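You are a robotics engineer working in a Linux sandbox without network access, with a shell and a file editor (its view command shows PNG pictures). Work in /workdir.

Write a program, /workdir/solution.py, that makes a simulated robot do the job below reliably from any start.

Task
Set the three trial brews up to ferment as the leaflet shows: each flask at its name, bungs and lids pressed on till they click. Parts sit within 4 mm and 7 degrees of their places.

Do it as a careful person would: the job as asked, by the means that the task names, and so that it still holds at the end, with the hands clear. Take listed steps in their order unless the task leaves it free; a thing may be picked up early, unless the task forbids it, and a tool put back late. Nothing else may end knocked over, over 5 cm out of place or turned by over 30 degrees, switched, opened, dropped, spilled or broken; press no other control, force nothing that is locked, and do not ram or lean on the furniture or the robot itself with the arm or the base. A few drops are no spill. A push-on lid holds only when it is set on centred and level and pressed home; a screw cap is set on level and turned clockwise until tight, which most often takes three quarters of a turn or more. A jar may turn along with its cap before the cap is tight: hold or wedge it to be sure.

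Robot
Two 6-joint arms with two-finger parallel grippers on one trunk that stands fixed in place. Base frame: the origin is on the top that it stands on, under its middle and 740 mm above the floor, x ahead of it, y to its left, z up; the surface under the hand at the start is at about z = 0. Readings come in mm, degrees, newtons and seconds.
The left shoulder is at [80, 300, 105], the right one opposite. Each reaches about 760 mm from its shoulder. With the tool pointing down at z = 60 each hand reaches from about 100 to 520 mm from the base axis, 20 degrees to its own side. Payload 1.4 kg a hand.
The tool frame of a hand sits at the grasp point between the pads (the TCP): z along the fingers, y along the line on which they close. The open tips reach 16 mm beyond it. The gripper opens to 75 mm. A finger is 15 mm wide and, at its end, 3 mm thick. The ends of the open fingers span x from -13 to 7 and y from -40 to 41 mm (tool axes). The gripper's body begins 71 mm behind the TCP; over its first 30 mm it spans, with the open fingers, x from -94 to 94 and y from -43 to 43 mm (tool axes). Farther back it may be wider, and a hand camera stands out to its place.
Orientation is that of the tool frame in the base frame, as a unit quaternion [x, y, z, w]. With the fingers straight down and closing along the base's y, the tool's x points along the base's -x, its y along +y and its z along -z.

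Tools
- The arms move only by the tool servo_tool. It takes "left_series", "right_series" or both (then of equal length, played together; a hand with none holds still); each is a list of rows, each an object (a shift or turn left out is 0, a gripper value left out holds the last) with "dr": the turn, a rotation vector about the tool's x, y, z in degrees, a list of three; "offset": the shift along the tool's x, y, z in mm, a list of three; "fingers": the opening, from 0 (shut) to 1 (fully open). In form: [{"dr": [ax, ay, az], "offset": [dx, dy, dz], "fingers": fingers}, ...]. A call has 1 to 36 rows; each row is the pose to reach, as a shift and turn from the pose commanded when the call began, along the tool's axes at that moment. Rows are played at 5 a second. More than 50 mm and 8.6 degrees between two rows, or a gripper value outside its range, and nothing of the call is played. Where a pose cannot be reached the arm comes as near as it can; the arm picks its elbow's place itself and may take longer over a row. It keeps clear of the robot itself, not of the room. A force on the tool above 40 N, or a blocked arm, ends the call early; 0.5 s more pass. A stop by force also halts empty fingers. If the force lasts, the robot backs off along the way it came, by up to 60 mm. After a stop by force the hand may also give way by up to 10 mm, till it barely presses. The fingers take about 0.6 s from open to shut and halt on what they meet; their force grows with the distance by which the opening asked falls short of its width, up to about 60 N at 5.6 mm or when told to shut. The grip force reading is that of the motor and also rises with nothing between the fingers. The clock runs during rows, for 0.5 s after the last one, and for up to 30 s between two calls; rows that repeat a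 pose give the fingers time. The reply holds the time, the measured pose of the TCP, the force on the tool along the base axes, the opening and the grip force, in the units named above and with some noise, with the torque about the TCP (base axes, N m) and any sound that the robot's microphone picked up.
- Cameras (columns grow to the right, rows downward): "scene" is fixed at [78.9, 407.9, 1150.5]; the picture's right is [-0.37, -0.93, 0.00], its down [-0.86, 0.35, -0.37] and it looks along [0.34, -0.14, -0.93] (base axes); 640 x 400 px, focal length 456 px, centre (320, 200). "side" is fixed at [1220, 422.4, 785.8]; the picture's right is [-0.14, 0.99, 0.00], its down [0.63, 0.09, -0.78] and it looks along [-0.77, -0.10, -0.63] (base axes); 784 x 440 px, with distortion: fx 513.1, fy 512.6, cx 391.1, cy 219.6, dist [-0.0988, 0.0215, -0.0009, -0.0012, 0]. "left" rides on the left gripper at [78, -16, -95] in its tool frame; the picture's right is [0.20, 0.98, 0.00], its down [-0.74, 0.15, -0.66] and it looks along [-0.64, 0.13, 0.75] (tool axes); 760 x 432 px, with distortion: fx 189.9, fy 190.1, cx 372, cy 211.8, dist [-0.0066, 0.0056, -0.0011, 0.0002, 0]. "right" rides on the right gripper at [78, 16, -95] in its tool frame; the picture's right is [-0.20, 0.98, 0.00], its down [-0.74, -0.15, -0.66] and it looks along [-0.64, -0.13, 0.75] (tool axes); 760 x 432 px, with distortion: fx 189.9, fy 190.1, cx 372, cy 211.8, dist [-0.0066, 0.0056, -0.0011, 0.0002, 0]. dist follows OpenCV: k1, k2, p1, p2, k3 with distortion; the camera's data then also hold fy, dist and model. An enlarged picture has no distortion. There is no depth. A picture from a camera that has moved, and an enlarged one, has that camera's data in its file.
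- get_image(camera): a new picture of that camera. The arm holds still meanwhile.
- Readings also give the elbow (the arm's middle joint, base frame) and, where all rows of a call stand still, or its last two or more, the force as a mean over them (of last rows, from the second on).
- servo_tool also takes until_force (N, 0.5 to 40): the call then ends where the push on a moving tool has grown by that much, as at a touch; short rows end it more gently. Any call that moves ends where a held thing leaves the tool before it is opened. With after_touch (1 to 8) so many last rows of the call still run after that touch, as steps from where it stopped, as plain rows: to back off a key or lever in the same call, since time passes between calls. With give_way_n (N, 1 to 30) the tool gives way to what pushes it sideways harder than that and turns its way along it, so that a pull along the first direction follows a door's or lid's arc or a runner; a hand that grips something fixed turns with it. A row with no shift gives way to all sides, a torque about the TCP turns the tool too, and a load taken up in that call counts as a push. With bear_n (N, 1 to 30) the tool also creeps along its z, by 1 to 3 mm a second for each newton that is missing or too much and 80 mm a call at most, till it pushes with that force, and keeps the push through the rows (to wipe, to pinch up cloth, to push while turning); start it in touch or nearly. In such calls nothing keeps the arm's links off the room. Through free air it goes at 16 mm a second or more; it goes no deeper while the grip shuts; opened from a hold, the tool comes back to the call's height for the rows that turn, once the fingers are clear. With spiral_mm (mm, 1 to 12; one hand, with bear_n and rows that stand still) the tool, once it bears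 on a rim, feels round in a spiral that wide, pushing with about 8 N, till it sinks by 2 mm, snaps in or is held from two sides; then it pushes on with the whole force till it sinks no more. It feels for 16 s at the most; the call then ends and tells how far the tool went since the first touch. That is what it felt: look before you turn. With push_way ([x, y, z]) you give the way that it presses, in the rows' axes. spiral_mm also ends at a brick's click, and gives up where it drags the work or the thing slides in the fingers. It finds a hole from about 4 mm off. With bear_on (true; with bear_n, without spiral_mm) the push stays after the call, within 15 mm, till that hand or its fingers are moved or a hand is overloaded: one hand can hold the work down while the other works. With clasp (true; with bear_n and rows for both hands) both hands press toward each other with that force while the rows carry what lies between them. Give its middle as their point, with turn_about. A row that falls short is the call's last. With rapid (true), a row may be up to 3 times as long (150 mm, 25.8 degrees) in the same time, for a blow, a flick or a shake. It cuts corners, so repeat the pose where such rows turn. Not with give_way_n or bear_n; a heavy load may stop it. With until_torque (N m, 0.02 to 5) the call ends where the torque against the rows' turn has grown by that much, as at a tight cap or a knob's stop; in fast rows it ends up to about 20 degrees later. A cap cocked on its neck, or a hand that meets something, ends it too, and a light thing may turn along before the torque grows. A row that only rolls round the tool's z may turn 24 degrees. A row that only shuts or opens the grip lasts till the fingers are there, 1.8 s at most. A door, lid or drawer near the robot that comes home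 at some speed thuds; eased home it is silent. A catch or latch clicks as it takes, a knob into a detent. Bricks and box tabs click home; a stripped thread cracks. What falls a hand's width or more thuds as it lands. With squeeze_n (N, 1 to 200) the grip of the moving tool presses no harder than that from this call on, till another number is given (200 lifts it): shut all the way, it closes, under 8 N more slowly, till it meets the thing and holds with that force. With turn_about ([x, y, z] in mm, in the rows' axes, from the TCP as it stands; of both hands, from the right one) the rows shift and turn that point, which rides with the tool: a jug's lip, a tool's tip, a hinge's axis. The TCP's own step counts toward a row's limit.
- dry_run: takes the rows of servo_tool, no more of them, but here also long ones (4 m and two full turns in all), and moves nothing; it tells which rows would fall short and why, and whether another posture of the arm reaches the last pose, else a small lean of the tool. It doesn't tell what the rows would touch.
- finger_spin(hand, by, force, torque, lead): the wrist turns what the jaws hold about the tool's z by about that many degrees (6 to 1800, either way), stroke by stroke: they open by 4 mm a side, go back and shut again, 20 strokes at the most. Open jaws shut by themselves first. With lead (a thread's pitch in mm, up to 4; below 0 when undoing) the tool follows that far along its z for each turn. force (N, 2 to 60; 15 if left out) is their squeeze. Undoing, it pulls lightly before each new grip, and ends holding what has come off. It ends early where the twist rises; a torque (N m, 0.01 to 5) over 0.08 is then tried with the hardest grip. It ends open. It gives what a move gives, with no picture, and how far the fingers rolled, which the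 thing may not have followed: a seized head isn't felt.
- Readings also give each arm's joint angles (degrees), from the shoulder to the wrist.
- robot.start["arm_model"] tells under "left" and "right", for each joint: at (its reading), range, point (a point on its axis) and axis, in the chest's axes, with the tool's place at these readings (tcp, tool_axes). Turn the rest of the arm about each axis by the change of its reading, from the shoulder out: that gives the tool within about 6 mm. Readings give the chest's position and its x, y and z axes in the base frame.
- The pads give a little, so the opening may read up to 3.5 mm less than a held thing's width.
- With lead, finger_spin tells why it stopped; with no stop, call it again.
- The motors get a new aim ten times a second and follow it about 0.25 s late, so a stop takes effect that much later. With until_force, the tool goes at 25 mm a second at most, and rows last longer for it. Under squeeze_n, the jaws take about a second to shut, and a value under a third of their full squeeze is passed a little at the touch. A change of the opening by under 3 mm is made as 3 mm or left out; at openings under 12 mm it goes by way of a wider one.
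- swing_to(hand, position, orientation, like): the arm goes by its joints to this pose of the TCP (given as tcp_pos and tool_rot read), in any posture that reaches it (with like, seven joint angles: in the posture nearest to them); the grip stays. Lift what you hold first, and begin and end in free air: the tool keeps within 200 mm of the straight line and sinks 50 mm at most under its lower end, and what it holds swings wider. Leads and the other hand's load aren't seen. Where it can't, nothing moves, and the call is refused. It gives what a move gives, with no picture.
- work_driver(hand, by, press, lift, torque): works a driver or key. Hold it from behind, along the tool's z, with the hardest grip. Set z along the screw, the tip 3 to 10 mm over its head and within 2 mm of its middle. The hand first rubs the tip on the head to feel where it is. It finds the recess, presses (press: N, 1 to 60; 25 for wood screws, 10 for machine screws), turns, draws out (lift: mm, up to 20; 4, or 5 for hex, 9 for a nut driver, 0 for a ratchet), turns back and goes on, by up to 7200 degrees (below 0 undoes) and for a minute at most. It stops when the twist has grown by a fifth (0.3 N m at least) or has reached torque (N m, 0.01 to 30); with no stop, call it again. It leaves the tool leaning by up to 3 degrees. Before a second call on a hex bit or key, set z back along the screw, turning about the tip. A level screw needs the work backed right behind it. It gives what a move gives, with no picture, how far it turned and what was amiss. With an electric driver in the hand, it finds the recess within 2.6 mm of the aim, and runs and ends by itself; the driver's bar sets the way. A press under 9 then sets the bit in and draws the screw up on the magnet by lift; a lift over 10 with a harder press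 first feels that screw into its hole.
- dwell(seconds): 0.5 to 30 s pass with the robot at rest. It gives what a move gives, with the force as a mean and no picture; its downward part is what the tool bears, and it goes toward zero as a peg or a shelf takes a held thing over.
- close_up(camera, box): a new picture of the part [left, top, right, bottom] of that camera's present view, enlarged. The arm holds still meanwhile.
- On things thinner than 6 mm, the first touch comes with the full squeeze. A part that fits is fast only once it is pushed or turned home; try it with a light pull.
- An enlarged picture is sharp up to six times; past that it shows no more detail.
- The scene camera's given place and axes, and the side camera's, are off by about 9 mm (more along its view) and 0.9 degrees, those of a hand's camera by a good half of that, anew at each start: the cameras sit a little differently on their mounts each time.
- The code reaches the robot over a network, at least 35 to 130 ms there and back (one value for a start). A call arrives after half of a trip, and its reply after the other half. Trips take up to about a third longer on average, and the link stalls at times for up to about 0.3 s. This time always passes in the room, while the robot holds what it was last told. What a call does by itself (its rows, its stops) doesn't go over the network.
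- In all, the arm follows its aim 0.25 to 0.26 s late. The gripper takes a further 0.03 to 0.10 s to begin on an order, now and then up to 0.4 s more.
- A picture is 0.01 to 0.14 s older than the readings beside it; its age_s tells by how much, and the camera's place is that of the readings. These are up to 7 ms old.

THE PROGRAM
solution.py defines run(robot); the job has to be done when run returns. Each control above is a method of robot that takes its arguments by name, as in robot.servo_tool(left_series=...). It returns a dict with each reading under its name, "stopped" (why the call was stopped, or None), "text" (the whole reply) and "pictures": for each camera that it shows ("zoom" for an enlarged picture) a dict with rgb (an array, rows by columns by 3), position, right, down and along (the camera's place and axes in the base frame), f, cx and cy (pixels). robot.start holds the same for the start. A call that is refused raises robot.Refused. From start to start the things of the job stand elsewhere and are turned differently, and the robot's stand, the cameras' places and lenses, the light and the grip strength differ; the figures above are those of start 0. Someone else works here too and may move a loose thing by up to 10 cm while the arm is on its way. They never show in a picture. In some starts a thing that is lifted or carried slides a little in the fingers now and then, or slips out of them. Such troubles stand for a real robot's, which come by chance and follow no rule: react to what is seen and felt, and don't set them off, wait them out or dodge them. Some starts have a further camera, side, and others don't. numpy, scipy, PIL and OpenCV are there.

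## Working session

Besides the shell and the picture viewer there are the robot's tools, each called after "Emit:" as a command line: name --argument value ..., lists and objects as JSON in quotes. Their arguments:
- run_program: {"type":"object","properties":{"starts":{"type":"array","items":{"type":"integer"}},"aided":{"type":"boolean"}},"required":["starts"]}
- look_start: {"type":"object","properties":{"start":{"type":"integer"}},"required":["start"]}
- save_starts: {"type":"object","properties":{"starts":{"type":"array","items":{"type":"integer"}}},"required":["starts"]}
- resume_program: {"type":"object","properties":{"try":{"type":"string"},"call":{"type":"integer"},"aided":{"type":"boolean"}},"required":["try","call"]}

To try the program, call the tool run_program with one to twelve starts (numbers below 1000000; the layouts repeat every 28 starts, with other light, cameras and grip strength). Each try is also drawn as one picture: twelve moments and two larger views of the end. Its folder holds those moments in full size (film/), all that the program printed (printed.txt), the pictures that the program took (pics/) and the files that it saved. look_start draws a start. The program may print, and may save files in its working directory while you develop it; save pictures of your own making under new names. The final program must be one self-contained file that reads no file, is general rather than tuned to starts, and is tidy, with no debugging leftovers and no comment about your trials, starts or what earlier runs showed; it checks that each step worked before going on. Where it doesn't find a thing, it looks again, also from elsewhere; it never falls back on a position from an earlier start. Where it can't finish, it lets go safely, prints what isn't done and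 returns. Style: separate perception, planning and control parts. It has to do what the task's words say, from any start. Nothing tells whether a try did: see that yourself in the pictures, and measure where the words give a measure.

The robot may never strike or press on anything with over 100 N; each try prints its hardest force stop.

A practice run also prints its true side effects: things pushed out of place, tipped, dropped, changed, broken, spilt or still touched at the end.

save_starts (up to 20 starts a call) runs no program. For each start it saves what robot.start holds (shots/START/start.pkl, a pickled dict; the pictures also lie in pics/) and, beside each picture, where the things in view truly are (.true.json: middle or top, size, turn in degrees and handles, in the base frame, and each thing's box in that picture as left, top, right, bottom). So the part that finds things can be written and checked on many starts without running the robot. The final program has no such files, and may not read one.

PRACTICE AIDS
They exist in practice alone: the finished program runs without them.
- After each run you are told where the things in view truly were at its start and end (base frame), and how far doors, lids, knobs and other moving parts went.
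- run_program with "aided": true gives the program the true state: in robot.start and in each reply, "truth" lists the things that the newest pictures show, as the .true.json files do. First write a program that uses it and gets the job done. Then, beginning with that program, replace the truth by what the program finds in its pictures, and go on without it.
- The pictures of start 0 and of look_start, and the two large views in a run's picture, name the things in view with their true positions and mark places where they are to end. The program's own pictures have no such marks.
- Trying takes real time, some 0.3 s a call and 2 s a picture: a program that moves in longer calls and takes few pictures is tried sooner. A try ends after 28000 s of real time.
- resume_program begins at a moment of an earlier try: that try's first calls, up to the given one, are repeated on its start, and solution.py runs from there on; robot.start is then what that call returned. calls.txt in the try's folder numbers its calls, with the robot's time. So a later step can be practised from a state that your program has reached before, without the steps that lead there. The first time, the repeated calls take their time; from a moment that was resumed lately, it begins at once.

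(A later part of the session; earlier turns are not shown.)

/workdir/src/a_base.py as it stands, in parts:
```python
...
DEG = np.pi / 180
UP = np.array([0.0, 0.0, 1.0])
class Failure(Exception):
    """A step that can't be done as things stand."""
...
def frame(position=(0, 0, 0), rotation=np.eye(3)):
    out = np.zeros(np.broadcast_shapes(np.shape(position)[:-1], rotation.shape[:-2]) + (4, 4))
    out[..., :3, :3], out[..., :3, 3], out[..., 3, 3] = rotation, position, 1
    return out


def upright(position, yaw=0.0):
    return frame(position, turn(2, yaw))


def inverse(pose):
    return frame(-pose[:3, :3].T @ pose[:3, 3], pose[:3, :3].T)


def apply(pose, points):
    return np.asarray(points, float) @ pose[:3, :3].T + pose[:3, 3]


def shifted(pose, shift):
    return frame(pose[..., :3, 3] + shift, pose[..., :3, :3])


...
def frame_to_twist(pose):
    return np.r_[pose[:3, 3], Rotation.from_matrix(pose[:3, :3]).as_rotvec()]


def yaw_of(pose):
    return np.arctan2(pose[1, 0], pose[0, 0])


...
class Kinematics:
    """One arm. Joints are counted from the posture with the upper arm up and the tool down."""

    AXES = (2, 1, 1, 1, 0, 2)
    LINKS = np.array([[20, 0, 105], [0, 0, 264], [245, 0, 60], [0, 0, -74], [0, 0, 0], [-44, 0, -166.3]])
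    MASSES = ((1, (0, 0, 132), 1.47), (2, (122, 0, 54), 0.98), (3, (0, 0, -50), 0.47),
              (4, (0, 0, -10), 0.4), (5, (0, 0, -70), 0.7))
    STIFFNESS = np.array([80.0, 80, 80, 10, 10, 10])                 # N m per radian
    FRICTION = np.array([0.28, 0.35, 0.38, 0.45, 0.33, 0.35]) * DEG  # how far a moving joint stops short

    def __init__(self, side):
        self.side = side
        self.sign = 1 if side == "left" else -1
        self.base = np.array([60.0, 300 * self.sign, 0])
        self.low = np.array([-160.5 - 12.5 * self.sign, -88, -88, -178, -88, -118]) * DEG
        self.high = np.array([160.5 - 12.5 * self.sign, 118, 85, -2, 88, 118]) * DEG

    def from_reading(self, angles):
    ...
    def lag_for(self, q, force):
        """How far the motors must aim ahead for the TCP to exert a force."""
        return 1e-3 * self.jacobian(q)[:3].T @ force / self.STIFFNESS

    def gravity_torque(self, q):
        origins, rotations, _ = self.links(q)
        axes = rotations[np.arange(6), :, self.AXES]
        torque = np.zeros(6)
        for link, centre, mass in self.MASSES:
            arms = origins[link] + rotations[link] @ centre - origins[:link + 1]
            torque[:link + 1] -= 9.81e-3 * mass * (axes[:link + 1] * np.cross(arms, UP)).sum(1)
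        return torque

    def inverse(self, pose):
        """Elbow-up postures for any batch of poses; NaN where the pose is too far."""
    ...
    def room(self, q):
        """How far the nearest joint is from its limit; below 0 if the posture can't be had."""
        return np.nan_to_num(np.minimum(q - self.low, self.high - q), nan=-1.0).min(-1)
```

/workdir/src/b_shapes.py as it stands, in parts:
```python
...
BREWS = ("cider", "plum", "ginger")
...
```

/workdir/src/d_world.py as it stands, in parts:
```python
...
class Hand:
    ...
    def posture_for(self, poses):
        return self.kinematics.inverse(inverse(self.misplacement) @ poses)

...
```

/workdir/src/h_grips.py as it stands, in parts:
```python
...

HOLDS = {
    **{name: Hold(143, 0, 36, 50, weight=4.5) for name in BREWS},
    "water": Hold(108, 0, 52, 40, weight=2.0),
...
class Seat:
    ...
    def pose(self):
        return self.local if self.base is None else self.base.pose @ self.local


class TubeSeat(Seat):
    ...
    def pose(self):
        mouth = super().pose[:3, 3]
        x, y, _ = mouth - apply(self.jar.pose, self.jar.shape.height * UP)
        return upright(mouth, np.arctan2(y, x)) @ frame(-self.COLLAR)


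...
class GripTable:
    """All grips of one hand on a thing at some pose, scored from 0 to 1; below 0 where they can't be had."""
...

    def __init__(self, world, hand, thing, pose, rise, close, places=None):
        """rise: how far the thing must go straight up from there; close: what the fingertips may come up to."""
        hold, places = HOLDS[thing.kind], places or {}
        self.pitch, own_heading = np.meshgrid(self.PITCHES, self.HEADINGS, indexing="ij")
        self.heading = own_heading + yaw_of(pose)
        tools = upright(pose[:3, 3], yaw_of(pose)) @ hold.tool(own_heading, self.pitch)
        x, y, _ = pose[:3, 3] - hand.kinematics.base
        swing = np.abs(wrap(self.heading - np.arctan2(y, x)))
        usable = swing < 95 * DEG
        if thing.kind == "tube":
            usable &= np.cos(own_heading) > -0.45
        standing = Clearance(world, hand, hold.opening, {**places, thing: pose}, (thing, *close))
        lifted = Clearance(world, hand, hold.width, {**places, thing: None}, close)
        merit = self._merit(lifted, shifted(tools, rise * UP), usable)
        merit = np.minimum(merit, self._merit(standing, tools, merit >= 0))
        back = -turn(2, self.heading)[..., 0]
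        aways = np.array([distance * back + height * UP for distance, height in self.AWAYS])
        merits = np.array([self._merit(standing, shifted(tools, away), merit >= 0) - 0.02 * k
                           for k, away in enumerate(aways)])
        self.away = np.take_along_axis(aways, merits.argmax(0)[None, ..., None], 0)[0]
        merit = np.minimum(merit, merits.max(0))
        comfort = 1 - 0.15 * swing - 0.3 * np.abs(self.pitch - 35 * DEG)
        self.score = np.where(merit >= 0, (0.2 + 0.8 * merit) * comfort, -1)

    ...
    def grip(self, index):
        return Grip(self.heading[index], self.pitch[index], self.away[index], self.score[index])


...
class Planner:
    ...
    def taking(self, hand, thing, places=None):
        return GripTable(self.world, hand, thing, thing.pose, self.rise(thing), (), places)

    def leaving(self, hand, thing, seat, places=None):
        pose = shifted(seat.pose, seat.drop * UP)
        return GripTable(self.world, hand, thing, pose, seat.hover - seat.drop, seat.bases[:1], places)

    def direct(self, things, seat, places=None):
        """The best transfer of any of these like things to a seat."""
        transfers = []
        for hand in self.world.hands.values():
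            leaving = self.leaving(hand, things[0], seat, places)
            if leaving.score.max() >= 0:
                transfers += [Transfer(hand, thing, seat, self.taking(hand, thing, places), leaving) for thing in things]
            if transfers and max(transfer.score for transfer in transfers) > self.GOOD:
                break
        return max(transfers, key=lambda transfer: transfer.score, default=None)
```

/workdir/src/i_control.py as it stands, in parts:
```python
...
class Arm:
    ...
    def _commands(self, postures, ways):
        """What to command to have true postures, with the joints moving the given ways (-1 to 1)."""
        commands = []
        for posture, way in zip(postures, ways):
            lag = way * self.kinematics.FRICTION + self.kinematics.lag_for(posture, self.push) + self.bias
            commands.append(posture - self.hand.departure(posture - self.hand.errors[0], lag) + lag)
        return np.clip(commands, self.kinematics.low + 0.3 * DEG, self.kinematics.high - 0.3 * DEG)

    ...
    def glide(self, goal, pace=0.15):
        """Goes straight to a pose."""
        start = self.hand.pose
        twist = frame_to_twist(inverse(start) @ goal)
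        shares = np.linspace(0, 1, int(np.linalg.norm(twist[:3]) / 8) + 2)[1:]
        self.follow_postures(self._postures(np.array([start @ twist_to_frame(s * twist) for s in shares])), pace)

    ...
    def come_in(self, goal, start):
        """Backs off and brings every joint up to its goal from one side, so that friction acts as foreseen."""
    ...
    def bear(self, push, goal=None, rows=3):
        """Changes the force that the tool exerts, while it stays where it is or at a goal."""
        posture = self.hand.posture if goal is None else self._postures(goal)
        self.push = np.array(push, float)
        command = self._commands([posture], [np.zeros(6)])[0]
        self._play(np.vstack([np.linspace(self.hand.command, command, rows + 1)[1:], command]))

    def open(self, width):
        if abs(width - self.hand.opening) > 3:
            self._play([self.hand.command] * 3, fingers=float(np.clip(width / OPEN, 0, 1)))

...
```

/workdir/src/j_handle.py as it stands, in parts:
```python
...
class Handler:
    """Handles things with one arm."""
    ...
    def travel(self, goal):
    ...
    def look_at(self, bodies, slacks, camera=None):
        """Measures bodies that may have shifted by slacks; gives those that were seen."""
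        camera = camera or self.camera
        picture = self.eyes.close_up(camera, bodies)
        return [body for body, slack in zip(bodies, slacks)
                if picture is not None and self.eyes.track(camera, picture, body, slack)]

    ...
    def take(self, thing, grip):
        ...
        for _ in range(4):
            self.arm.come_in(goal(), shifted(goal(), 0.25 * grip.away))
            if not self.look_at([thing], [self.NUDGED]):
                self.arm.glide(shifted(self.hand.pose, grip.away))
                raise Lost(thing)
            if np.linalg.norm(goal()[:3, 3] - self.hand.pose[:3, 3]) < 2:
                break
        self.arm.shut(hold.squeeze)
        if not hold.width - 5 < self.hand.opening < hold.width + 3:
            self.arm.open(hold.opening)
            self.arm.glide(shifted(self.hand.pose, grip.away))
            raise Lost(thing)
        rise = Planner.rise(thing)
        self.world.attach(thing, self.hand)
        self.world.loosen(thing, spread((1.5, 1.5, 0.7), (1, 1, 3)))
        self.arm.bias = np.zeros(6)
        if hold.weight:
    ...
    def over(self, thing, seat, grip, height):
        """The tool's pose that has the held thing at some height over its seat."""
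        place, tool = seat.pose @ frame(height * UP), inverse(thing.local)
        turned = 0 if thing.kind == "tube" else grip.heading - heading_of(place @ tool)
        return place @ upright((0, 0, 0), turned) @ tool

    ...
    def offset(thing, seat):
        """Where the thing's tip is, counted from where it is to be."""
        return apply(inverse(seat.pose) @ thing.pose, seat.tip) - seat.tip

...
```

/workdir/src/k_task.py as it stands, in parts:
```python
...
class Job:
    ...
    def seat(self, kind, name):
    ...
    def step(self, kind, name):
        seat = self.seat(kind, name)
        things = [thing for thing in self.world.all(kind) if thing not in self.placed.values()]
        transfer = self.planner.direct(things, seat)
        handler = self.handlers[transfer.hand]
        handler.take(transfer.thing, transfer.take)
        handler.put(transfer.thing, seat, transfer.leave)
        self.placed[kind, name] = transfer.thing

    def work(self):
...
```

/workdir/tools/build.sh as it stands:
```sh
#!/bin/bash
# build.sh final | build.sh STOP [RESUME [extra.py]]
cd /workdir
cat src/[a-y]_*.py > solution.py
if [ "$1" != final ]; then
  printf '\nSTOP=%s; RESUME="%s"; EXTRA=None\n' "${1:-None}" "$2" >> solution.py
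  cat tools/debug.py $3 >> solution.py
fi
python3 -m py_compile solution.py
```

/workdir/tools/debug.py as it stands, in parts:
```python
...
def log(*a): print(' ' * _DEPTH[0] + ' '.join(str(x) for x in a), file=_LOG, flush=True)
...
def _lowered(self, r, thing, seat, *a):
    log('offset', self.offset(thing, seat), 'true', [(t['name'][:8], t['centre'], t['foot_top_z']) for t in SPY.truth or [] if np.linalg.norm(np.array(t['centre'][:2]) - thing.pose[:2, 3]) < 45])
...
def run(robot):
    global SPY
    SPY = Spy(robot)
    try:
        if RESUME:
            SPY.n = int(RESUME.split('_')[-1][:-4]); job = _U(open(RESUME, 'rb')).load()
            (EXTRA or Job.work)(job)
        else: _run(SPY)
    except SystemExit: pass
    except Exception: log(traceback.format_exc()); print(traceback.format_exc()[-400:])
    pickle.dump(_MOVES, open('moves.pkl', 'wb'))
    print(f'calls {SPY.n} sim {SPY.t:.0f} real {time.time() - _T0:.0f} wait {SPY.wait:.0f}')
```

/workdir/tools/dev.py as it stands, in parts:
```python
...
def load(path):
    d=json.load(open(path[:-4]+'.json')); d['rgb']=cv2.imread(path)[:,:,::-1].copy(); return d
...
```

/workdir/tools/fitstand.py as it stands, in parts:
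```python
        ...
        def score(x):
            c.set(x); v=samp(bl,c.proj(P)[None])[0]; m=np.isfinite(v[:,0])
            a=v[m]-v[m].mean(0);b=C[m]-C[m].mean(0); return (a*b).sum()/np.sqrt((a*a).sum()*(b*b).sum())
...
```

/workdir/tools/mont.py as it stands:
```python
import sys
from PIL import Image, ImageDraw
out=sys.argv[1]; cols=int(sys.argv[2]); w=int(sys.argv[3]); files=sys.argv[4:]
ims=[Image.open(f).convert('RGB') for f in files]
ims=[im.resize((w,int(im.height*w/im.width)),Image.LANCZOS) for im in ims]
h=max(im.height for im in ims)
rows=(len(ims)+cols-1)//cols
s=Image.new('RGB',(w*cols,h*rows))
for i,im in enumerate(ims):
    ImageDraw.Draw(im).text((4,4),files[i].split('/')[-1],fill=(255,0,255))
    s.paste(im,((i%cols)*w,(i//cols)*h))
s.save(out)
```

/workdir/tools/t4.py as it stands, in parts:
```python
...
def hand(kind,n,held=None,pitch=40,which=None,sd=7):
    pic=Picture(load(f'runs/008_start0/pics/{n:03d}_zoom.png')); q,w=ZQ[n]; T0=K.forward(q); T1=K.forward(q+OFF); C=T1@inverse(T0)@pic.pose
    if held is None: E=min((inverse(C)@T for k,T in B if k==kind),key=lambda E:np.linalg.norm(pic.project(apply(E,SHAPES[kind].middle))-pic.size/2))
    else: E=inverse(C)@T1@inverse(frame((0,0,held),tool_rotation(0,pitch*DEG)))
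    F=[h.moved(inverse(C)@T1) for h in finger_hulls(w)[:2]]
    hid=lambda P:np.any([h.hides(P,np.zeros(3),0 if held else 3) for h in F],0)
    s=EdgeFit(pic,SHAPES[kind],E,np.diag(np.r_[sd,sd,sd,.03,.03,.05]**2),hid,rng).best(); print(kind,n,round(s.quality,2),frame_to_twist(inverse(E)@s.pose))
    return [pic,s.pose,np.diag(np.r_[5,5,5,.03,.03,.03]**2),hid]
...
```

```bash
cd /workdir && cat $(ls -d runs/* | tail -1)/log.txt | cut -c1-200
```

```text
[72 t0] step ginger ginger
 [72 t0] take ginger h9/p60/s0.83
  [73 t87] travel 
  [75] round left gi 
  [76] left ginger True 61/59 local [651.6 571.9   0.1] tilt 0.0
  [77] glide miss [0.7 1.5 6.6] dq [ 11 -13 -75  14 -16 -29] z 160.3
  [78] come_in miss [-0.3 -0.6  4. ] dq [ -6 -51  28 -15   0 -32] z 147.1
  [79] left ginger True 47/47 local [651.9 572.    0.1] tilt 0.1
  [80] come_in miss [-0.8 -0.1  1.4] dq [  3  -6 -33  54   2   9] z 144.5
  [81] left ginger True 50/49 local [651.9 572.    0.1] tilt 0.1
  [82] come_in miss [ 1.4 -0.1  1.3] dq [ -9  22 -55  11   9 -10] z 144.4
  [83] left ginger True 51/50 local [651.9 572.1   0.1] tilt 0.1
  [84] shut 37.1 48.2
  [85] bear [0.  0.  4.5] [655.5 569.4 142.1] F [-2.8, -1.2, -5.2]
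  [86] glide miss [-4.4 -0.3 -8.2] dq [ 15 -34 144  41  10   0] z 164.0
  [87] left ginger True 46/46 local [123.7  -0.2  68.3] tilt 1.6
 [87 t109] put ginger  h-27/p60/s0.86
  [87 t109] travel 
  [89 t119] align ginger  h-27/p60/s0.86
   [90] round left st tu pl ci wa cu 
   [91] scene ginger False -/- local [123.7  -0.2  67.9] tilt 2.1
   [92] left ginger True 47/47 local [123.7  -0.1  67.9] tilt 2.2
   [93] come_in miss [-3.6  1.9 -6. ] dq [  5  37 -33 198   2  -2] z 167.4
   [94] left ginger True 47/47 local [123.6  -0.   67.9] tilt 2.0
   [95] come_in miss [-2.4  1.9 -6.9] dq [12 11 68 35  8 23] z 166.4
   [96] left ginger True 47/47 local [123.7  -0.   67.9] tilt 1.2
   [97] come_in miss [-0.4  0.8 -1.5] dq [  0  18 -16  52  22   9] z 171.8
   [98] left ginger True 45/45 local [123.6  -0.   67.9] tilt 0.5
   [99] come_in miss [-0.9 -0.2  0.1] dq [ -4 -15   2  19  -9   5] z 173.4
   [100] left ginger True 45/44 local [123.6  -0.   67.9] tilt 0.1
   offset [ 0.7 -0.2 24. ] true [('ginger b', [395.0, 162.0, 110.0], [32.0, 187.0])]
  [100 t130] lower ginger  h-27/p60/s0.86
   [101] glide miss [-0.3  1.7 -1.5] dq [ 32  -3  16  15 -18  -4] z 163.9
   [102] glide miss [-1.1 -0.2 -0.4] dq [-17  -7  -7  40  15  -1] z 157.0
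   [103] glide miss [-0.6 -0.4 -0. ] dq [ -5  -2  -9  26 -13 -12] z 149.3
   [104] bear [ 0  0 -2] [388.3 152.  149.1] F [-0.4, 1.0, 0.7]
   offset [ 1.9  0.6 -0.2] true [('ginger b', [395.0, 162.0, 86.0], [8.0, 163.0])]
  [105] bear [0 0 0] [388.8 153.  149.3] F [-0.4, 0.9, -0.4]
  [107] glide miss [ 0.7  0.6 -2.2] dq [ 16  14  38 -43  -7 -14] z 179.0
  [108] left ginger True 46/47 local [65.2  7.4  9. ] tilt 0.6
== checkpoint 108 real 143 wait 69
[108 t142] step plum plum
 [108 t142] take plum h1/p60/s0.86
  [108 t142] travel 
  [110] round left pl 
  [111] left plum True 60/60 local [716.9 334.    0.1] tilt 0.0
  [112] glide miss [-1.6  1.6  3.7] dq [ 15 -87 102 -66   2   5] z 157.3
  [113] come_in miss [-0.4  0.3  5.9] dq [  2 -34 -49  48   7  13] z 149.0
  [114] left plum True 55/55 local [717. 334.   0.] tilt 0.1
  [115] come_in miss [-0.3  1.4  1.1] dq [ 16 -40  72 -67 -18 -20] z 144.1
  [116] left plum True 51/50 local [717. 334.   0.] tilt 0.1
  [117] shut 36.6 48.0
  [118] bear [0.  0.  4.5] [717.5 334.8 146.7] F [11.0, 1.8, -1.6]
  [119] glide miss [-4.2  2.7 -8.3] dq [ 26   5  53 113   5  -1] z 168.4
  [120] left plum True 60/59 local [125.6  -0.1  72.2] tilt 1.2
 [120 t162] put plum  h-27/p60/s0.83
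  [120 t162] travel 
  [121 t166] align plum  h-27/p60/s0.83
   [122] round left ci gi 
   [123] scene plum False -/- local [125.5  -0.1  72.3] tilt 2.7
   [124] left plum True 47/47 local [125.4   0.1  72.4] tilt 2.6
   [125] come_in miss [-4.1  1.3 -6.5] dq [ 16  27  -4 167  -1  -1] z 170.4
   [126] left plum True 48/48 local [125.5   0.1  72.3] tilt 1.9
   [127] come_in miss [-1.9  0.6 -4.6] dq [ 5 19 22 54  7  3] z 172.4
   [128] left plum True 47/47 local [125.6   0.2  72.4] tilt 1.0
   [129] come_in miss [-0.6 -0.  -3. ] dq [-13  24   8  25  34  12] z 174.1
   [130] left plum True 49/48 local [125.6   0.2  72.4] tilt 0.7
   [131] come_in miss [ 0.2  1.5 -2.3] dq [ 2 16 12  4 51  1] z 174.8
   [132] left plum True 50/50 local [125.5   0.3  72.5] tilt 0.4
   [133] come_in miss [-1.1 -0.1 -0.4] dq [  1 -16  15  15 -13 -18] z 176.7
   [134] left plum True 50/51 local [125.5   0.4  72.5] tilt 0.1
   offset [ 0.7 -0.7 23.6] true [('flask st', [441.0, 209.0, 12.0], [0.0, 24.0]), ('plum win', [474.0, 232.0, 109.0], [32.0, 187.0])]
  [134 t179] lower plum  h-27/p60/s0.83
   [135] glide miss [-0.5  0.1  1.2] dq [ 12 -31  27 -32 -20  21] z 170.3
   [136] glide miss [-0.8 -0.6  1.7] dq [ -9 -39  17 -11  -1   6] z 162.8
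   [137] glide miss [-1.1 -1.3  1.5] dq [-13 -32   3  14 -14   5] z 154.6
   [138] bear [ 0  0 -2] [465.  224.1 153.1] F [0.0, 0.2, 2.6]
   offset [ 1.  -1.4 -0. ] true [('flask st', [441.0, 209.0, 12.0], [0.0, 24.0]), ('plum win', [474.0, 231.0, 86.0], [8.0, 164.0])]
  [139] bear [0 0 0] [465.1 224.6 153.3] F [-0.5, 0.0, -1.0]
  [141] glide miss [ 0.9  0.  -3.2] dq [-7 54 -2 -1 22 24] z 181.3
  [142] left plum True 54/54 local [-38.    6.4   8.3] tilt 0.2
== checkpoint 142 real 197 wait 119
[142 t193] step cider cider
 [142 t193] take cider h15/p35/s0.99
  [142 t193] travel 
  [144] round left ci 
  [145] left cider True 59/59 local [568.3 464.6  -0.1] tilt 0.0
  [146] glide miss [1.3 2.2 4.1] dq [ 21 -13 -43 -20 -12  -2] z 157.5
  [147] come_in miss [0.3 0.6 3.7] dq [  6 -34  -8 -11  -3   7] z 146.6
  [148] left cider True 61/61 local [568.4 464.9  -0.1] tilt 0.0
  [149] come_in miss [ 0.1 -0.5  1.8] dq [ -7 -18  -3   1   1 -10] z 144.8
  [150] left cider True 60/60 local [568.4 465.   -0. ] tilt 0.0
  [151] come_in miss [-0.3 -0.6  0.5] dq [-12  -7  -2  13  17 -10] z 143.5
  [152] left cider True 58/58 local [568.4 465.1  -0. ] tilt 0.0
  [153] shut 38.1 45.5
  [154] bear [0.  0.  4.5] [569.3 463.9 146. ] F [-4.4, -1.6, -8.6]
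  [155] glide miss [-4.5 -0.5 -4. ] dq [ 11 -34 108  41   0  -5] z 172.0
  [156] left cider True 62/62 local [ 85.2   0.5 118.4] tilt 1.4
 [156 t214] put cider  h-4/p35/s0.99
  [156 t214] travel 
  [157 t218] align cider  h-4/p35/s0.99
   [158] round left 
   [159] scene cider True 73/73 local [ 85.1   0.9 118.5] tilt 1.8
   [160] left cider True 64/64 local [ 85.2   0.8 118.4] tilt 1.7
   [161] come_in miss [ -0.7   0.  -10.5] dq [  3 122  -6  61 -11 -15] z 167.3
   [162] left cider True 62/62 local [ 85.3   0.8 118.3] tilt 1.9
   [163] come_in miss [-1.   0.9 -7.8] dq [  5  92 -12  62  26  31] z 170.0
   [164] left cider True 63/63 local [ 85.3   0.8 118.2] tilt 1.5
   [165] come_in miss [-1.5  1.  -0.3] dq [ 10 -11  12  28  -4 -35] z 177.4
   [166] left cider True 63/63 local [ 85.4   0.8 118.2] tilt 0.4
   [167] come_in miss [-1.4 -0.3  2.3] dq [-12 -16 -34  58  16 -23] z 180.0
   [168] left cider True 63/63 local [ 85.4   0.7 118.2] tilt 0.2
   [169] come_in miss [-0.8 -0.5 -1.5] dq [  3 -16  54 -25 -25  -4] z 176.2
   [170] left cider True 63/63 local [ 85.4   0.7 118.1] tilt 0.3
   offset [ 1.3 -0.  22.7] true [('cider fl', [553.0, 299.0, 108.0], [30.0, 186.0])]
  [170 t231] lower cider  h-4/p35/s0.99
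   [171] glide miss [ 0.4  0.7 -1.6] dq [ 15   8  25 -29 -17  12] z 168.1
   [172] glide miss [0.5 0.7 1.4] dq [  2  12 -48  30  21  11] z 163.2
   [173] glide miss [-0.4  0.1  0.4] dq [  5 -11   9   0  -6  12] z 154.1
   [174] bear [ 0  0 -2] [547.9 291.4 153.9] F [4.5, 0.5, 1.8]
   offset [0.9 1.2 0.2] true [('cider fl', [555.0, 299.0, 86.0], [8.0, 163.0])]
  [175] bear [0 0 0] [547.5 292.5 153.5] F [-0.4, 0.6, -2.5]
  [177] glide miss [ 1.7 -0.3 -4.1] dq [-12  60  -1 -22  26  11] z 179.6
  [178] left cider True 63/63 local [-144.2    6.6    7.8] tilt 0.0
== checkpoint 178 real 252 wait 169
```

```bash
cd /workdir && cat > tools/t23.py <<'EOF'
exec(open('/workdir/tools/dev.py').read())
np.set_printoptions(precision=3)
K=Kinematics('left')
def table(files):
    R=[]
    for f in files:
        for m in pickle.load(open(f,'rb')):
            if m['side']!='left' or m['by'] not in('follow_postures','come_in'): continue
            c=m['cmds']; way=np.sign(c[-1]-c[-4]); ok=(np.abs(c[-1]-c[-4])>.08*DEG)&(np.sign(c[-1]-c[-2])==way)&(np.abs(c[-1]-c[max(-len(c),-7)])>.5*DEG)
            R.append((m['held'],way,ok,np.degrees(c[-1]-m['read']),-K.gravity_torque(m['read']),np.degrees(K.lag_for(m['read'],UP)),np.degrees(np.abs(c[-1]-c[-4])),m['push'][2]))
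    return R
R=table(sys.argv[1:]); print(len(R))
for j in range(6):
    r=[x for x in R if x[2][j] and x[7]>=0]
    if len(r)<6: continue
    way=np.array([x[1][j] for x in r]); lag=np.array([x[3][j] for x in r]); tg=np.array([x[4][j] for x in r]); w=np.array([x[5][j]*(x[0] in BREWS) for x in r]); w2=np.array([x[5][j]*(x[0]=='water') for x in r])
    tot=np.abs(tg+(5.7*w+2*w2)*DEG*K.STIFFNESS[j]); sp=np.array([x[6][j] for x in r])
    for name,A in (('f0 w',np.c_[way,w]),('f0 f1 g w w2',np.c_[way,way*tot,tg,w,w2]),('f0 f1 g w w2 c',np.c_[way,way*tot,tg,w,w2,way*0+1])):
        p=np.linalg.lstsq(A,lag,rcond=None)[0]; print('J',j+1,len(r),name,p,'rms',np.std(lag-A@p).round(2),'tau',tot.min().round(1),tot.max().round(1))
EOF
python3 tools/t23.py runs/013_start0/moves.pkl
```

```text
46
J 1 32 f0 w [0.238 0.   ] rms 0.07 tau 0.0 0.0
J 1 32 f0 f1 g w w2 [0.238 0.    0.    0.    0.   ] rms 0.07 tau 0.0 0.0
J 1 32 f0 f1 g w w2 c [ 0.243  0.     0.     0.     0.    -0.012] rms 0.07 tau 0.0 0.0
J 2 40 f0 w [0.746 6.387] rms 0.28 tau 2.1 16.5
J 2 40 f0 f1 g w w2 [0.094 0.069 0.017 5.768 0.   ] rms 0.2 tau 2.1 16.5
J 2 40 f0 f1 g w w2 c [ 0.18   0.063 -0.007  5.476  0.    -0.288] rms 0.18 tau 2.1 16.5
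J 3 46 f0 w [0.54  5.419] rms 0.39 tau 5.9 9.1
J 3 46 f0 f1 g w w2 [-0.     0.093 -0.036  6.907  0.   ] rms 0.36 tau 5.9 9.1
J 3 46 f0 f1 g w w2 c [-0.43   0.147  0.379  6.733  0.     2.536] rms 0.35 tau 5.9 9.1
J 4 44 f0 w [0.576 5.382] rms 0.31 tau 1.0 2.5
J 4 44 f0 f1 g w w2 [ 0.037  0.336 -0.024  5.242  0.   ] rms 0.26 tau 1.0 2.5
J 4 44 f0 f1 g w w2 c [0.211 0.26  0.425 5.191 0.    0.522] rms 0.26 tau 1.0 2.5
J 5 29 f0 w [0.297 7.304] rms 0.16 tau 0.0 0.2
J 5 29 f0 f1 g w w2 [ 0.327 -0.448  0.9    6.423  0.   ] rms 0.16 tau 0.0 0.2
J 5 29 f0 f1 g w w2 c [ 0.349 -0.587  0.379  6.4    0.    -0.037] rms 0.16 tau 0.0 0.2
J 6 27 f0 w [0.421 9.13 ] rms 0.16 tau 0.0 0.0
J 6 27 f0 f1 g w w2 [  0.451 -16.106   0.     -1.062   0.   ] rms 0.16 tau 0.0 0.0
J 6 27 f0 f1 g w w2 c [  0.492 -22.815  -0.    -10.555   0.     -0.063] rms 0.15 tau 0.0 0.0
```

```bash
cd /workdir && python3 - <<'EOF'
p='src/a_base.py'; s=open(p).read()
s=s.replace('''    FRICTION = np.array([0.28, 0.35, 0.38, 0.45, 0.33, 0.35]) * DEG  # how far a moving joint stops short
''','''    # How far a moving joint stops short: without load, and for each N m of its motor.
    FRICTION = np.array([[0.25, 0.12, 0.1, 0.1, 0.32, 0.4], [0.05, 0.067, 0.065, 0.28, 0.28, 0.28]]) * DEG
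''')
s=s.replace('''    def gravity_torque(self, q):''','''    def friction(self, q, lag):
        return self.FRICTION[0] + self.FRICTION[1] * np.abs(self.STIFFNESS * lag - self.gravity_torque(q))

    def gravity_torque(self, q):''')
open(p,'w').write(s)
p='src/i_control.py'; s=open(p).read()
s=s.replace('''            lag = way * self.kinematics.FRICTION + self.kinematics.lag_for(posture, self.push) + self.bias
''','''            lag = self.kinematics.lag_for(posture, self.push)
            lag += way * self.kinematics.friction(posture, lag) + self.bias
''')
open(p,'w').write(s)
p='src/h_grips.py'; s=open(p).read()
s=s.replace("weight=4.5","weight=5.6")
s=s.replace('''HOLDS = {
''','''class Press(Hold):
    """The lowest corners of the fingertips on the middle of a thing's top."""

    MOST = 30.0

    def __init__(self, height, opening):
        super().__init__(height, 16, opening, 0)
        self.opening = opening

    def tool(self, heading, pitch):
        return super().tool(heading, pitch) @ frame((-7, 0, 0))


PRESSES = {"bung": Press(28, 16), "lid": Press(12, 13)}
HOLDS = {
''')
s=s.replace('''    def __init__(self, world, hand, thing, pose, rise, close, places=None):''','''    def __init__(self, world, hand, thing, hold, pose, rise, close, places=None):''')
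s=s.replace("        hold, places = HOLDS[thing.kind], places or {}\n","        places = places or {}\n")
s=s.replace("        tools = upright(pose[:3, 3], yaw_of(pose)) @","        self.tools = tools = upright(pose[:3, 3], yaw_of(pose)) @")
s=s.replace("GripTable(self.world, hand, thing, thing.pose,","GripTable(self.world, hand, thing, HOLDS[thing.kind], thing.pose,").replace("GripTable(self.world, hand, thing, pose,","GripTable(self.world, hand, thing, HOLDS[thing.kind], pose,")
s=s.replace('''    def direct(self, things''','''    def pressing(self, hand, thing, seat):
        """The best way to press a thing home, such that the motors can aim as far ahead as that takes."""
        table = GripTable(self.world, hand, thing, PRESSES[thing.kind], seat.pose, 25, seat.bases)
        for flat in np.argsort(-table.score, axis=None)[:np.count_nonzero(table.score >= 0)]:
            index = np.unravel_index(flat, table.score.shape)
            posture = hand.posture_for(table.tools[index])
            if hand.room(posture + hand.kinematics.lag_for(posture, -Press.MOST * UP)) > 2 * DEG:
                return table.grip(index)
        raise Failure(f"the hand can't be set on the {thing.kind} to press it")

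    def direct(self, things''')
open(p,'w').write(s)
p='src/j_handle.py'; s=open(p).read()
s+='''    # ---------------------------------------------------------------- pressing

    def press(self, thing, seat, grip):
        press = PRESSES[thing.kind]

        def goal(height):
            top = apply(thing.pose, press.height * UP)
            return upright(top + (height - press.height) * UP) @ press.tool(grip.heading, grip.pitch)

        self.arm.open(press.opening)
        self.travel(goal(25))
        self.look_at([thing], [self.SLID])
        for _ in range(3):
            self.arm.come_in(goal(5), goal(15))
            self.look_at([thing], [self.SLID])
            if np.linalg.norm((goal(5) - self.hand.pose)[:2, 3]) < 1.5:
                break
        self.arm.glide(goal(0), 0.08)
        self.arm.clicked = False
        for force in np.arange(3, Press.MOST + 1, 3):
            self.arm.bear(-force * UP, goal((self.hand.pose - goal(0))[2, 3]))
            if self.arm.clicked:
                break
        self.arm.bear((0, 0, 0), rows=4)
        self.arm.glide(shifted(self.hand.pose, 25 * UP))
        self.look_at([thing, *seat.bases], [self.SLID, self.NUDGED])


'''
open(p,'w').write(s)
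p='src/k_task.py'; s=open(p).read()
s=s.replace('''        self.placed[kind, name] = transfer.thing
''','''        if seat.clicks:
            handler.press(transfer.thing, seat, self.planner.pressing(transfer.hand, transfer.thing, seat))
        self.placed[kind, name] = transfer.thing
''')
open(p,'w').write(s)
EOF
tools/build.sh 5 /workdir/runs/013_start0/ck_178.pkl; tail -1 runs/013_start0/calls.txt
```

```text
178 243.7 s close_up
```

Emit:
resume_program --try "runs/013_start0" --call 178 --aided true

```text
start 0: the program ran to its end; ended at 265 s after 9 calls; force stops 0; side effects: none; picture: runs/014_start0/film.png
truly, at the start (base frame, mm): flask stand middle [441.0, 209.0, 12.0], turned -139.0 degrees; cider flask middle [576.0, 471.0, 78.0], turned -145.0 degrees; plum wine flask middle [725.0, 341.0, 78.0], turned -140.0 degrees; ginger beer flask middle [659.0, 579.0, 78.0], turned -106.0 degrees; catch jar middle [628.0, 212.0, 58.0], turned -134.0 degrees; airlock cup middle [347.0, -98.0, 52.0], turned -99.0 degrees; airlock float middle [253.0, 36.0, 15.0], turned -136.0 degrees; airlock cup middle [335.0, -167.0, 52.0], turned -99.0 degrees; airlock float middle [94.0, 69.0, 15.0], turned -147.0 degrees; blow-off tube middle [370.0, -247.0, 88.0], turned 173.0 degrees; bored bung middle [391.0, -5.0, 14.0], turned -153.0 degrees; bored bung middle [277.0, -21.0, 14.0], turned -101.0 degrees; bored bung middle [168.0, -124.0, 14.0], turned -133.0 degrees; airlock lid middle [141.0, -39.0, 6.0], turned -133.0 degrees; airlock lid middle [128.0, -183.0, 6.0], turned -140.0 degrees; airlock holder middle [335.0, -172.0, 35.0], turned -99.0 degrees
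truly, at the end (base frame, mm): flask stand middle [441.0, 209.0, 12.0], turned -139.0 degrees; cider flask middle [555.0, 299.0, 86.0], turned -163.0 degrees; plum wine flask middle [473.0, 231.0, 86.0], turned -168.0 degrees; ginger beer flask middle [395.0, 162.0, 86.0], turned -142.0 degrees; catch jar middle [328.0, 102.0, 66.0], turned -163.0 degrees; airlock cup middle [347.0, -98.0, 52.0], turned -99.0 degrees; airlock float middle [253.0, 36.0, 15.0], turned -136.0 degrees; airlock cup middle [335.0, -167.0, 52.0], turned -99.0 degrees; airlock float middle [94.0, 69.0, 15.0], turned -147.0 degrees; blow-off tube middle [370.0, -247.0, 88.0], turned 173.0 degrees; bored bung middle [391.0, -5.0, 14.0], turned -153.0 degrees; bored bung middle [279.0, -20.0, 14.0], turned -100.0 degrees; bored bung middle [168.0, -124.0, 14.0], turned -133.0 degrees; airlock lid middle [141.0, -39.0, 6.0], turned -133.0 degrees; airlock lid middle [128.0, -183.0, 6.0], turned -140.0 degrees; airlock holder middle [335.0, -172.0, 35.0], turned -99.0 degrees
 try: r = f(self, *a, **k)
             ~^^^^^^^^^^^^^^^
  File "solution.py", line 2137, in step
    handler.take(transfer.thing, transfer.take)
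    ~~~~~~~~~~~~^^^^^^^^^^^^^^^^^^^^^^^^^^^^^^^
  File "solution.py", line 2184, in g
    try: r = f(self, *a, **k)
             ~^^^^^^^^^^^^^^^
  File "solution.py", line 2002, in take
    raise Lost(thing)
<run_path>.Lost: the bung isn't where it was

calls 187 sim 265 real 135 wait 13
```

```bash
cd /workdir && cat $(ls -d runs/* | tail -1)/log.txt | cut -c1-200
```

```text
[178 t0] step bung ginger
 [178 t0] take bung h-60/p35/s0.99
  [178 t0] travel 
  [180] round left ho tu wa cu cu li bu bu bu fl 
  [181] left bung True 81/78 local [274.  -22.7   0.1] tilt 0.0
  [182] glide miss [ 0.2  3.1 -1.2] dq [ 23 -19  35  18  15   5] z 42.9
  [183] come_in miss [-1.   2.4 -0.7] dq [ 10 -18  18  45  -3   6] z 32.9
  [184] left bung True 75/74 local [273.9 -22.7   0.2] tilt 0.0
  [185] shut 32.6 16.2
  [187] glide miss [ 0.9 -2.1 -0.3] dq [-18  26  -1 -62  29  20] z 62.0
  FAIL take the bung isn't where it was
 FAIL step the bung isn't where it was
FAIL step the bung isn't where it was
Traceback (most recent call last):
  File "solution.py", line 2244, in run
    (EXTRA or Job.work)(job)
    ~~~~~~~~~~~~~~~~~~~^^^^^
  File "solution.py", line 2148, in work
    self.step(*step)
    ~~~~~~~~~^^^^^^^
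  File "solution.py", line 2184, in g
    try: r = f(self, *a, **k)
             ~^^^^^^^^^^^^^^^
  File "solution.py", line 2184, in g
    try: r = f(self, *a, **k)
             ~^^^^^^^^^^^^^^^
  File "solution.py", line 2137, in step
    handler.take(transfer.thing, transfer.take)
    ~~~~~~~~~~~~^^^^^^^^^^^^^^^^^^^^^^^^^^^^^^^
  File "solution.py", line 2184, in g
    try: r = f(self, *a, **k)
             ~^^^^^^^^^^^^^^^
  File "solution.py", line 2002, in take
    raise Lost(thing)
<run_path>.Lost: the bung isn't where it was
```

```bash
cd /workdir && ls runs/014_start0/pics | tr '\n' ' '; python3 tools/mont.py out/a.png 2 600 $(ls runs/014_start0/pics/*zoom.png | tail -2); sed -i "s/print(traceback.format_exc()\[-400:\])/print(traceback.format_exc().strip().split('\\\\n')[-1])/; s/except Exception: log(traceback.format_exc())/except Exception: log(''.join(l for l in traceback.format_exc().splitlines(True) if ', in g' not in l and '^^' not in l and 'r = f(' not in l))/" tools/debug.py
```

```text
210_zoom.json 210_zoom.png 213_left.json 213_left.png 214_zoom.json 214_zoom.png 217_zoom.json 217_zoom.png 
```

View /workdir/out/a.png

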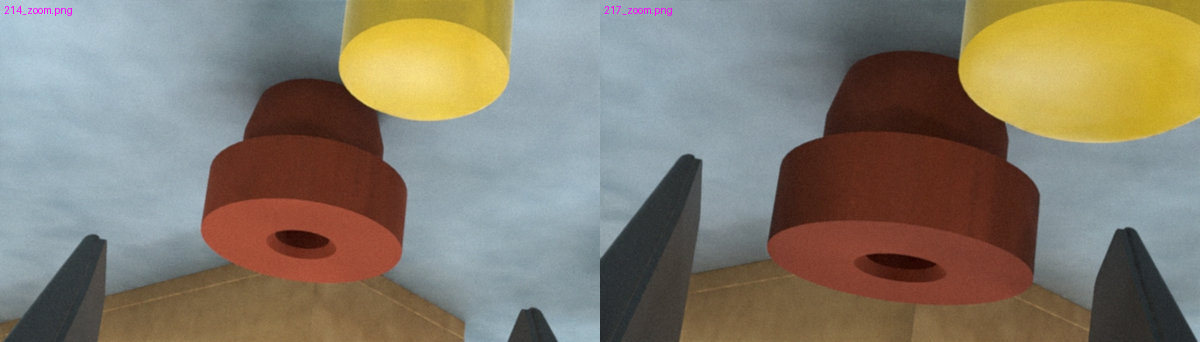

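```bash
cd /workdir && sed -i 's/if not hold.width - 5 < self.hand.opening < hold.width + 3:/if not 0.85 * hold.width - 4.5 < self.hand.opening < hold.width + 4:/' src/j_handle.py && tools/build.sh 5 /workdir/runs/013_start0/ck_178.pkl
```

```text
(no output)
```

Emit:
resume_program --try "runs/013_start0" --call 178 --aided true

```text
start 0: the program ran to its end; ended at 316 s after 44 calls; force stops 0; side effects: none; picture: runs/015_start0/film.png
truly, at the start (base frame, mm): flask stand middle [441.0, 209.0, 12.0], turned -139.0 degrees; cider flask middle [576.0, 471.0, 78.0], turned -145.0 degrees; plum wine flask middle [725.0, 341.0, 78.0], turned -140.0 degrees; ginger beer flask middle [659.0, 579.0, 78.0], turned -106.0 degrees; catch jar middle [628.0, 212.0, 58.0], turned -134.0 degrees; airlock cup middle [347.0, -98.0, 52.0], turned -99.0 degrees; airlock float middle [253.0, 36.0, 15.0], turned -136.0 degrees; airlock cup middle [335.0, -167.0, 52.0], turned -99.0 degrees; airlock float middle [94.0, 69.0, 15.0], turned -147.0 degrees; blow-off tube middle [370.0, -247.0, 88.0], turned 173.0 degrees; bored bung middle [391.0, -5.0, 14.0], turned -153.0 degrees; bored bung middle [277.0, -21.0, 14.0], turned -101.0 degrees; bored bung middle [168.0, -124.0, 14.0], turned -133.0 degrees; airlock lid middle [141.0, -39.0, 6.0], turned -133.0 degrees; airlock lid middle [128.0, -183.0, 6.0], turned -140.0 degrees; airlock holder middle [335.0, -172.0, 35.0], turned -99.0 degrees
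truly, at the end (base frame, mm): flask stand middle [441.0, 209.0, 12.0], turned -139.0 degrees; cider flask middle [555.0, 299.0, 86.0], turned -163.0 degrees; plum wine flask middle [473.0, 231.0, 86.0], turned -168.0 degrees; ginger beer flask middle [395.0, 162.0, 86.0], turned -142.0 degrees; catch jar middle [328.0, 102.0, 66.0], turned -163.0 degrees; airlock cup middle [347.0, -98.0, 52.0], turned -99.0 degrees; airlock float middle [253.0, 36.0, 15.0], turned -136.0 degrees; airlock cup middle [335.0, -167.0, 52.0], turned -99.0 degrees; airlock float middle [94.0, 69.0, 15.0], turned -147.0 degrees; blow-off tube middle [370.0, -247.0, 88.0], turned 173.0 degrees; bored bung middle [391.0, -5.0, 14.0], turned -153.0 degrees; bored bung middle [396.0, 161.0, 167.0], turned -52.0 degrees; bored bung middle [168.0, -124.0, 14.0], turned -133.0 degrees; airlock lid middle [141.0, -39.0, 6.0], turned -133.0 degrees; airlock lid middle [128.0, -183.0, 6.0], turned -140.0 degrees; airlock holder middle [335.0, -172.0, 35.0], turned -99.0 degrees
calls 222 sim 316 real 74 wait 67
```

```bash
cd /workdir && cat $(ls -d runs/* | tail -1)/log.txt | cut -c1-200
```

```text
[178 t0] step bung ginger
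 [178 t0] take bung h-60/p35/s0.99
  [178 t0] travel 
  [180] round left tu wa cu cu li bu bu bu fl 
  [181] left bung True 77/80 local [273.1 -23.2   0. ] tilt 0.0
  [182] glide miss [ 0.4  2.6 -0.4] dq [ 20  13 -37 102  14  -9] z 43.5
  [183] come_in miss [-1.   2.2 -1.2] dq [ 15  -7  18  37 -30 -22] z 32.3
  [184] left bung True 75/75 local [273.2 -23.1   0.1] tilt 0.0
  [185] shut 32.8 14.9
  [186] glide miss [ 1.7  1.6 -2.1] dq [34 27  9 -5 -2 -7] z 62.0
  [187] left bung False 39/37 local [17.8 -0.3 29. ] tilt 0.4
 [187 t263] put bung  h-27/p35/s0.99
  [187 t263] travel 
  [188 t267] align bung  h-27/p35/s0.99
   [189] round left ho tu pl ci gi wa cu cu 
   [190] scene bung False -/- local [17.8 -0.3 28.9] tilt 1.3
   [190] scene ginger True 73/74 local [65.6  5.8  7.9] tilt 0.4
   [191] left bung False 38/37 local [17.9 -0.3 29. ] tilt 1.3
   [191] left ginger True 66/66 local [65.7  5.9  7.8] tilt 0.4
   [192] come_in miss [-1.2  0.4 -1.5] dq [ 0 -5 27  9 -1 11] z 204.0
   [193] left bung True 75/75 local [18.4  0.2 28.6] tilt 0.7
   [193] left ginger True 66/66 local [65.8  5.9  7.8] tilt 0.3
   [194] come_in miss [-0.4  0.6 -0.7] dq [  2   8  -1  20   5 -16] z 204.7
   [195] left bung True 75/75 local [18.5  0.2 28.6] tilt 0.7
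   [195] left ginger True 66/66 local [65.9  5.9  7.7] tilt 0.3
   offset [ 0.4 -0.7 23.4] true [('ginger b', [395.0, 162.0, 86.0], [8.0, 163.0]), ('bored bu', [395.0, 162.0, 185.0], [170.0, 199.0])]
  [195 t273] lower bung  h-27/p35/s0.99
   [196] glide miss [-1.7 -1.  -1.4] dq [-20   8   8  27  -7  26] z 196.0
   [197] glide miss [-1.3  0.6  4.7] dq [ 10 -15 -94 107 -16  11] z 194.2
   [198] glide miss [ 0.7 -0.1  9.8] dq [   8  -74 -101   38   -5   21] z 191.3
   [199] bear [ 0  0 -2] [389.7 161.9 190.7] F [1.1, -0.7, 2.8]
   offset [-1.3 -0.5  9.3] true [('ginger b', [395.0, 162.0, 86.0], [8.0, 163.0]), ('bored bu', [395.0, 161.0, 171.0], [154.0, 189.0])]
  [200] bear [0 0 0] [389.8 162.2 190.8] F [1.1, -0.3, -0.3]
  [202] glide miss [ 0.2  0.2 -1.6] dq [  6   0  34 -24  -2  -1] z 219.2
  [203] left bung True 83/83 local [  1.1   0.1 148.8] tilt 7.1
  [203] left ginger True 61/61 local [65.9  5.9  7.7] tilt 0.3
 [203 t286] press bung  h-20/p35/s0.99
  [204 t291] travel 
  [206] left bung True 82/82 local [  1.9   0.2 149.1] tilt 7.3
  [207] come_in miss [-1.2  0.6 -0.3] dq [  0  14 -26  59  -3 -10] z 207.1
  [208] left bung True 81/82 local [  2.2   0.2 149.2] tilt 7.4
  [209] glide miss [0.8 1.4 0.2] dq [31  5 -9  4 -8 11] z 202.7
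  [210] bear [-0. -0. -3.] [388.7 163.1 201.3] F [-1.4, 0.2, 0.9]
  [211] bear [-0. -0. -6.] [388.5 163.5 199. ] F [1.3, -1.2, 7.1]
  [212] bear [-0. -0. -9.] [388.  163.  198.6] F [0.5, -0.1, 10.3]
  [213] bear [ -0.  -0. -12.] [388.3 162.9 198.6] F [0.3, -0.5, 12.4]
  [214] bear [ -0.  -0. -15.] [386.9 163.  198.3] F [0.9, -0.6, 15.0]
  [215] bear [ -0.  -0. -18.] [385.9 160.4 198.4] F [-0.9, 0.2, 16.3]
  [216] bear [ -0.  -0. -21.] [386.5 162.4 194.8] F [0.7, -0.3, 18.3]
  [217] bear [ -0.  -0. -24.] [386.3 160.6 192.8] F [0.5, 0.0, 22.9]
  [218] bear [ -0.  -0. -27.] [386.  159.  192.2] F [0.5, -0.1, 25.8]
  [219] bear [ -0.  -0. -30.] [387.2 161.2 192.1] F [-0.9, 0.1, 26.9]
  [220] bear [0 0 0] [388.6 161.9 198.1] F [1.7, -1.0, 3.7]
  [221] glide miss [ 1.6  1.5 -0.1] dq [ 36 -19  38 -59 -10  -9] z 223.1
  [222] left bung True 23/75 local [  0.3  -1.8 144.4] tilt 2.3
  [222] left ginger True 62/62 local [65.9  5.9  7.7] tilt 0.3
== checkpoint 222 real 74 wait 67
```

```bash
cd /workdir && ls runs/015_start0/pics/*.png | xargs -n1 basename | tr '\n' ' '; python3 tools/mont.py out/a.png 3 520 $(ls runs/015_start0/pics/*zoom.png | tail -9 | sed -n '1p;4p;5p;6p;8p;9p')
```

```text
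211_zoom.png 213_left.png 214_zoom.png 218_zoom.png 221_zoom.png 223_left.png 224_zoom.png 225_zoom.png 227_zoom.png 230_zoom.png 238_zoom.png 242_zoom.png 244_zoom.png 259_zoom.png 
```

View /workdir/out/a.png

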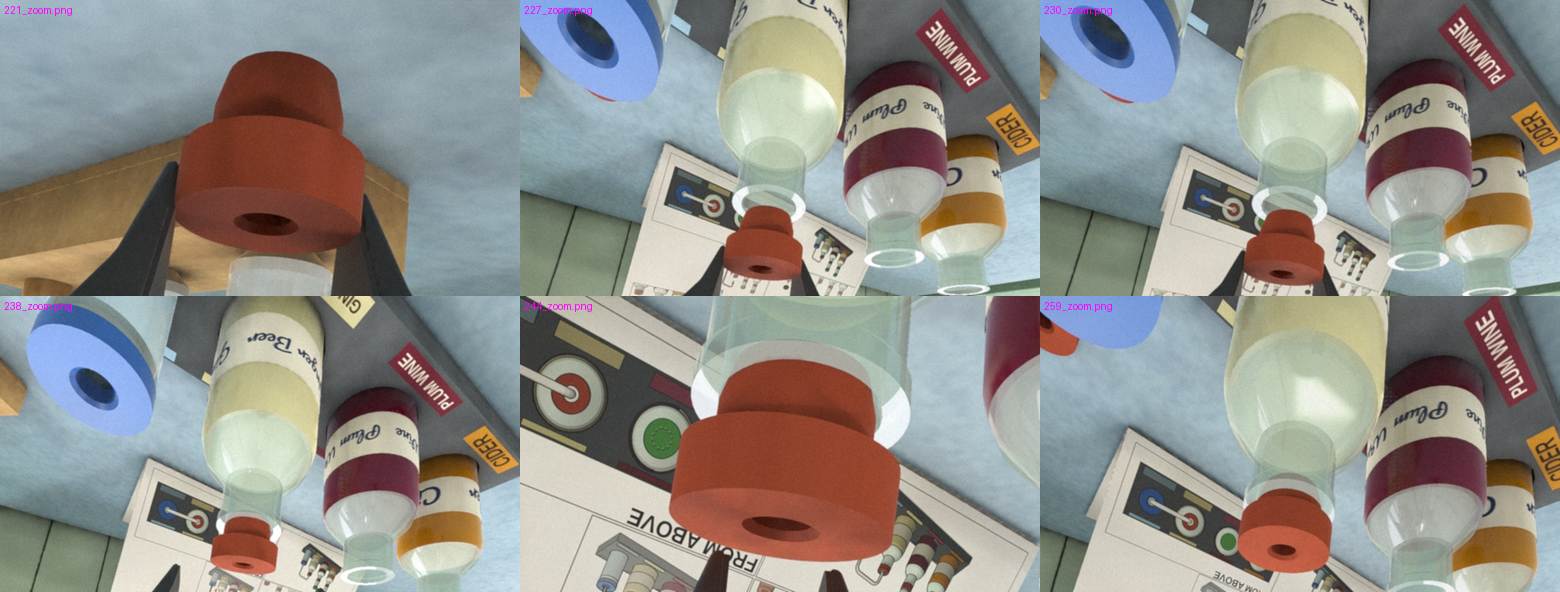

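```bash
cd /workdir && cat > tools/x1.py <<'EOF'
def lower(self, thing, seat, grip):
    for height in (17, 11):
        self.arm.glide(self.over(thing, seat, grip, height), 0.08)
    self.arm.bias = np.zeros(6)
    for force in (1.5, 3, 6, 9, 12, 15, 18, 21, 24, 27, 30, 33):
        self.arm.bear(-force * UP, self.over(thing, seat, grip, self.offset(thing, seat)[2]))
        log('   off', self.offset(thing, seat), 'tilt', np.degrees(frame_to_twist(inverse(seat.pose) @ thing.pose @ upright((0,0,0), yaw_of(seat.pose) - yaw_of(thing.pose)))[3:5]))
        if force in (3, 12, 21) or self.arm.clicked:
            self.look_at([thing], [self.SLID]); _lowered(self, None, thing, seat)
        if self.arm.clicked: break
    log(SPY.last['text'][-600:])
Handler.lower = lower
Handler.press = lambda *a: None
EOF
tools/build.sh 5 /workdir/runs/013_start0/ck_178.pkl tools/x1.py
```

```text
(no output)
```

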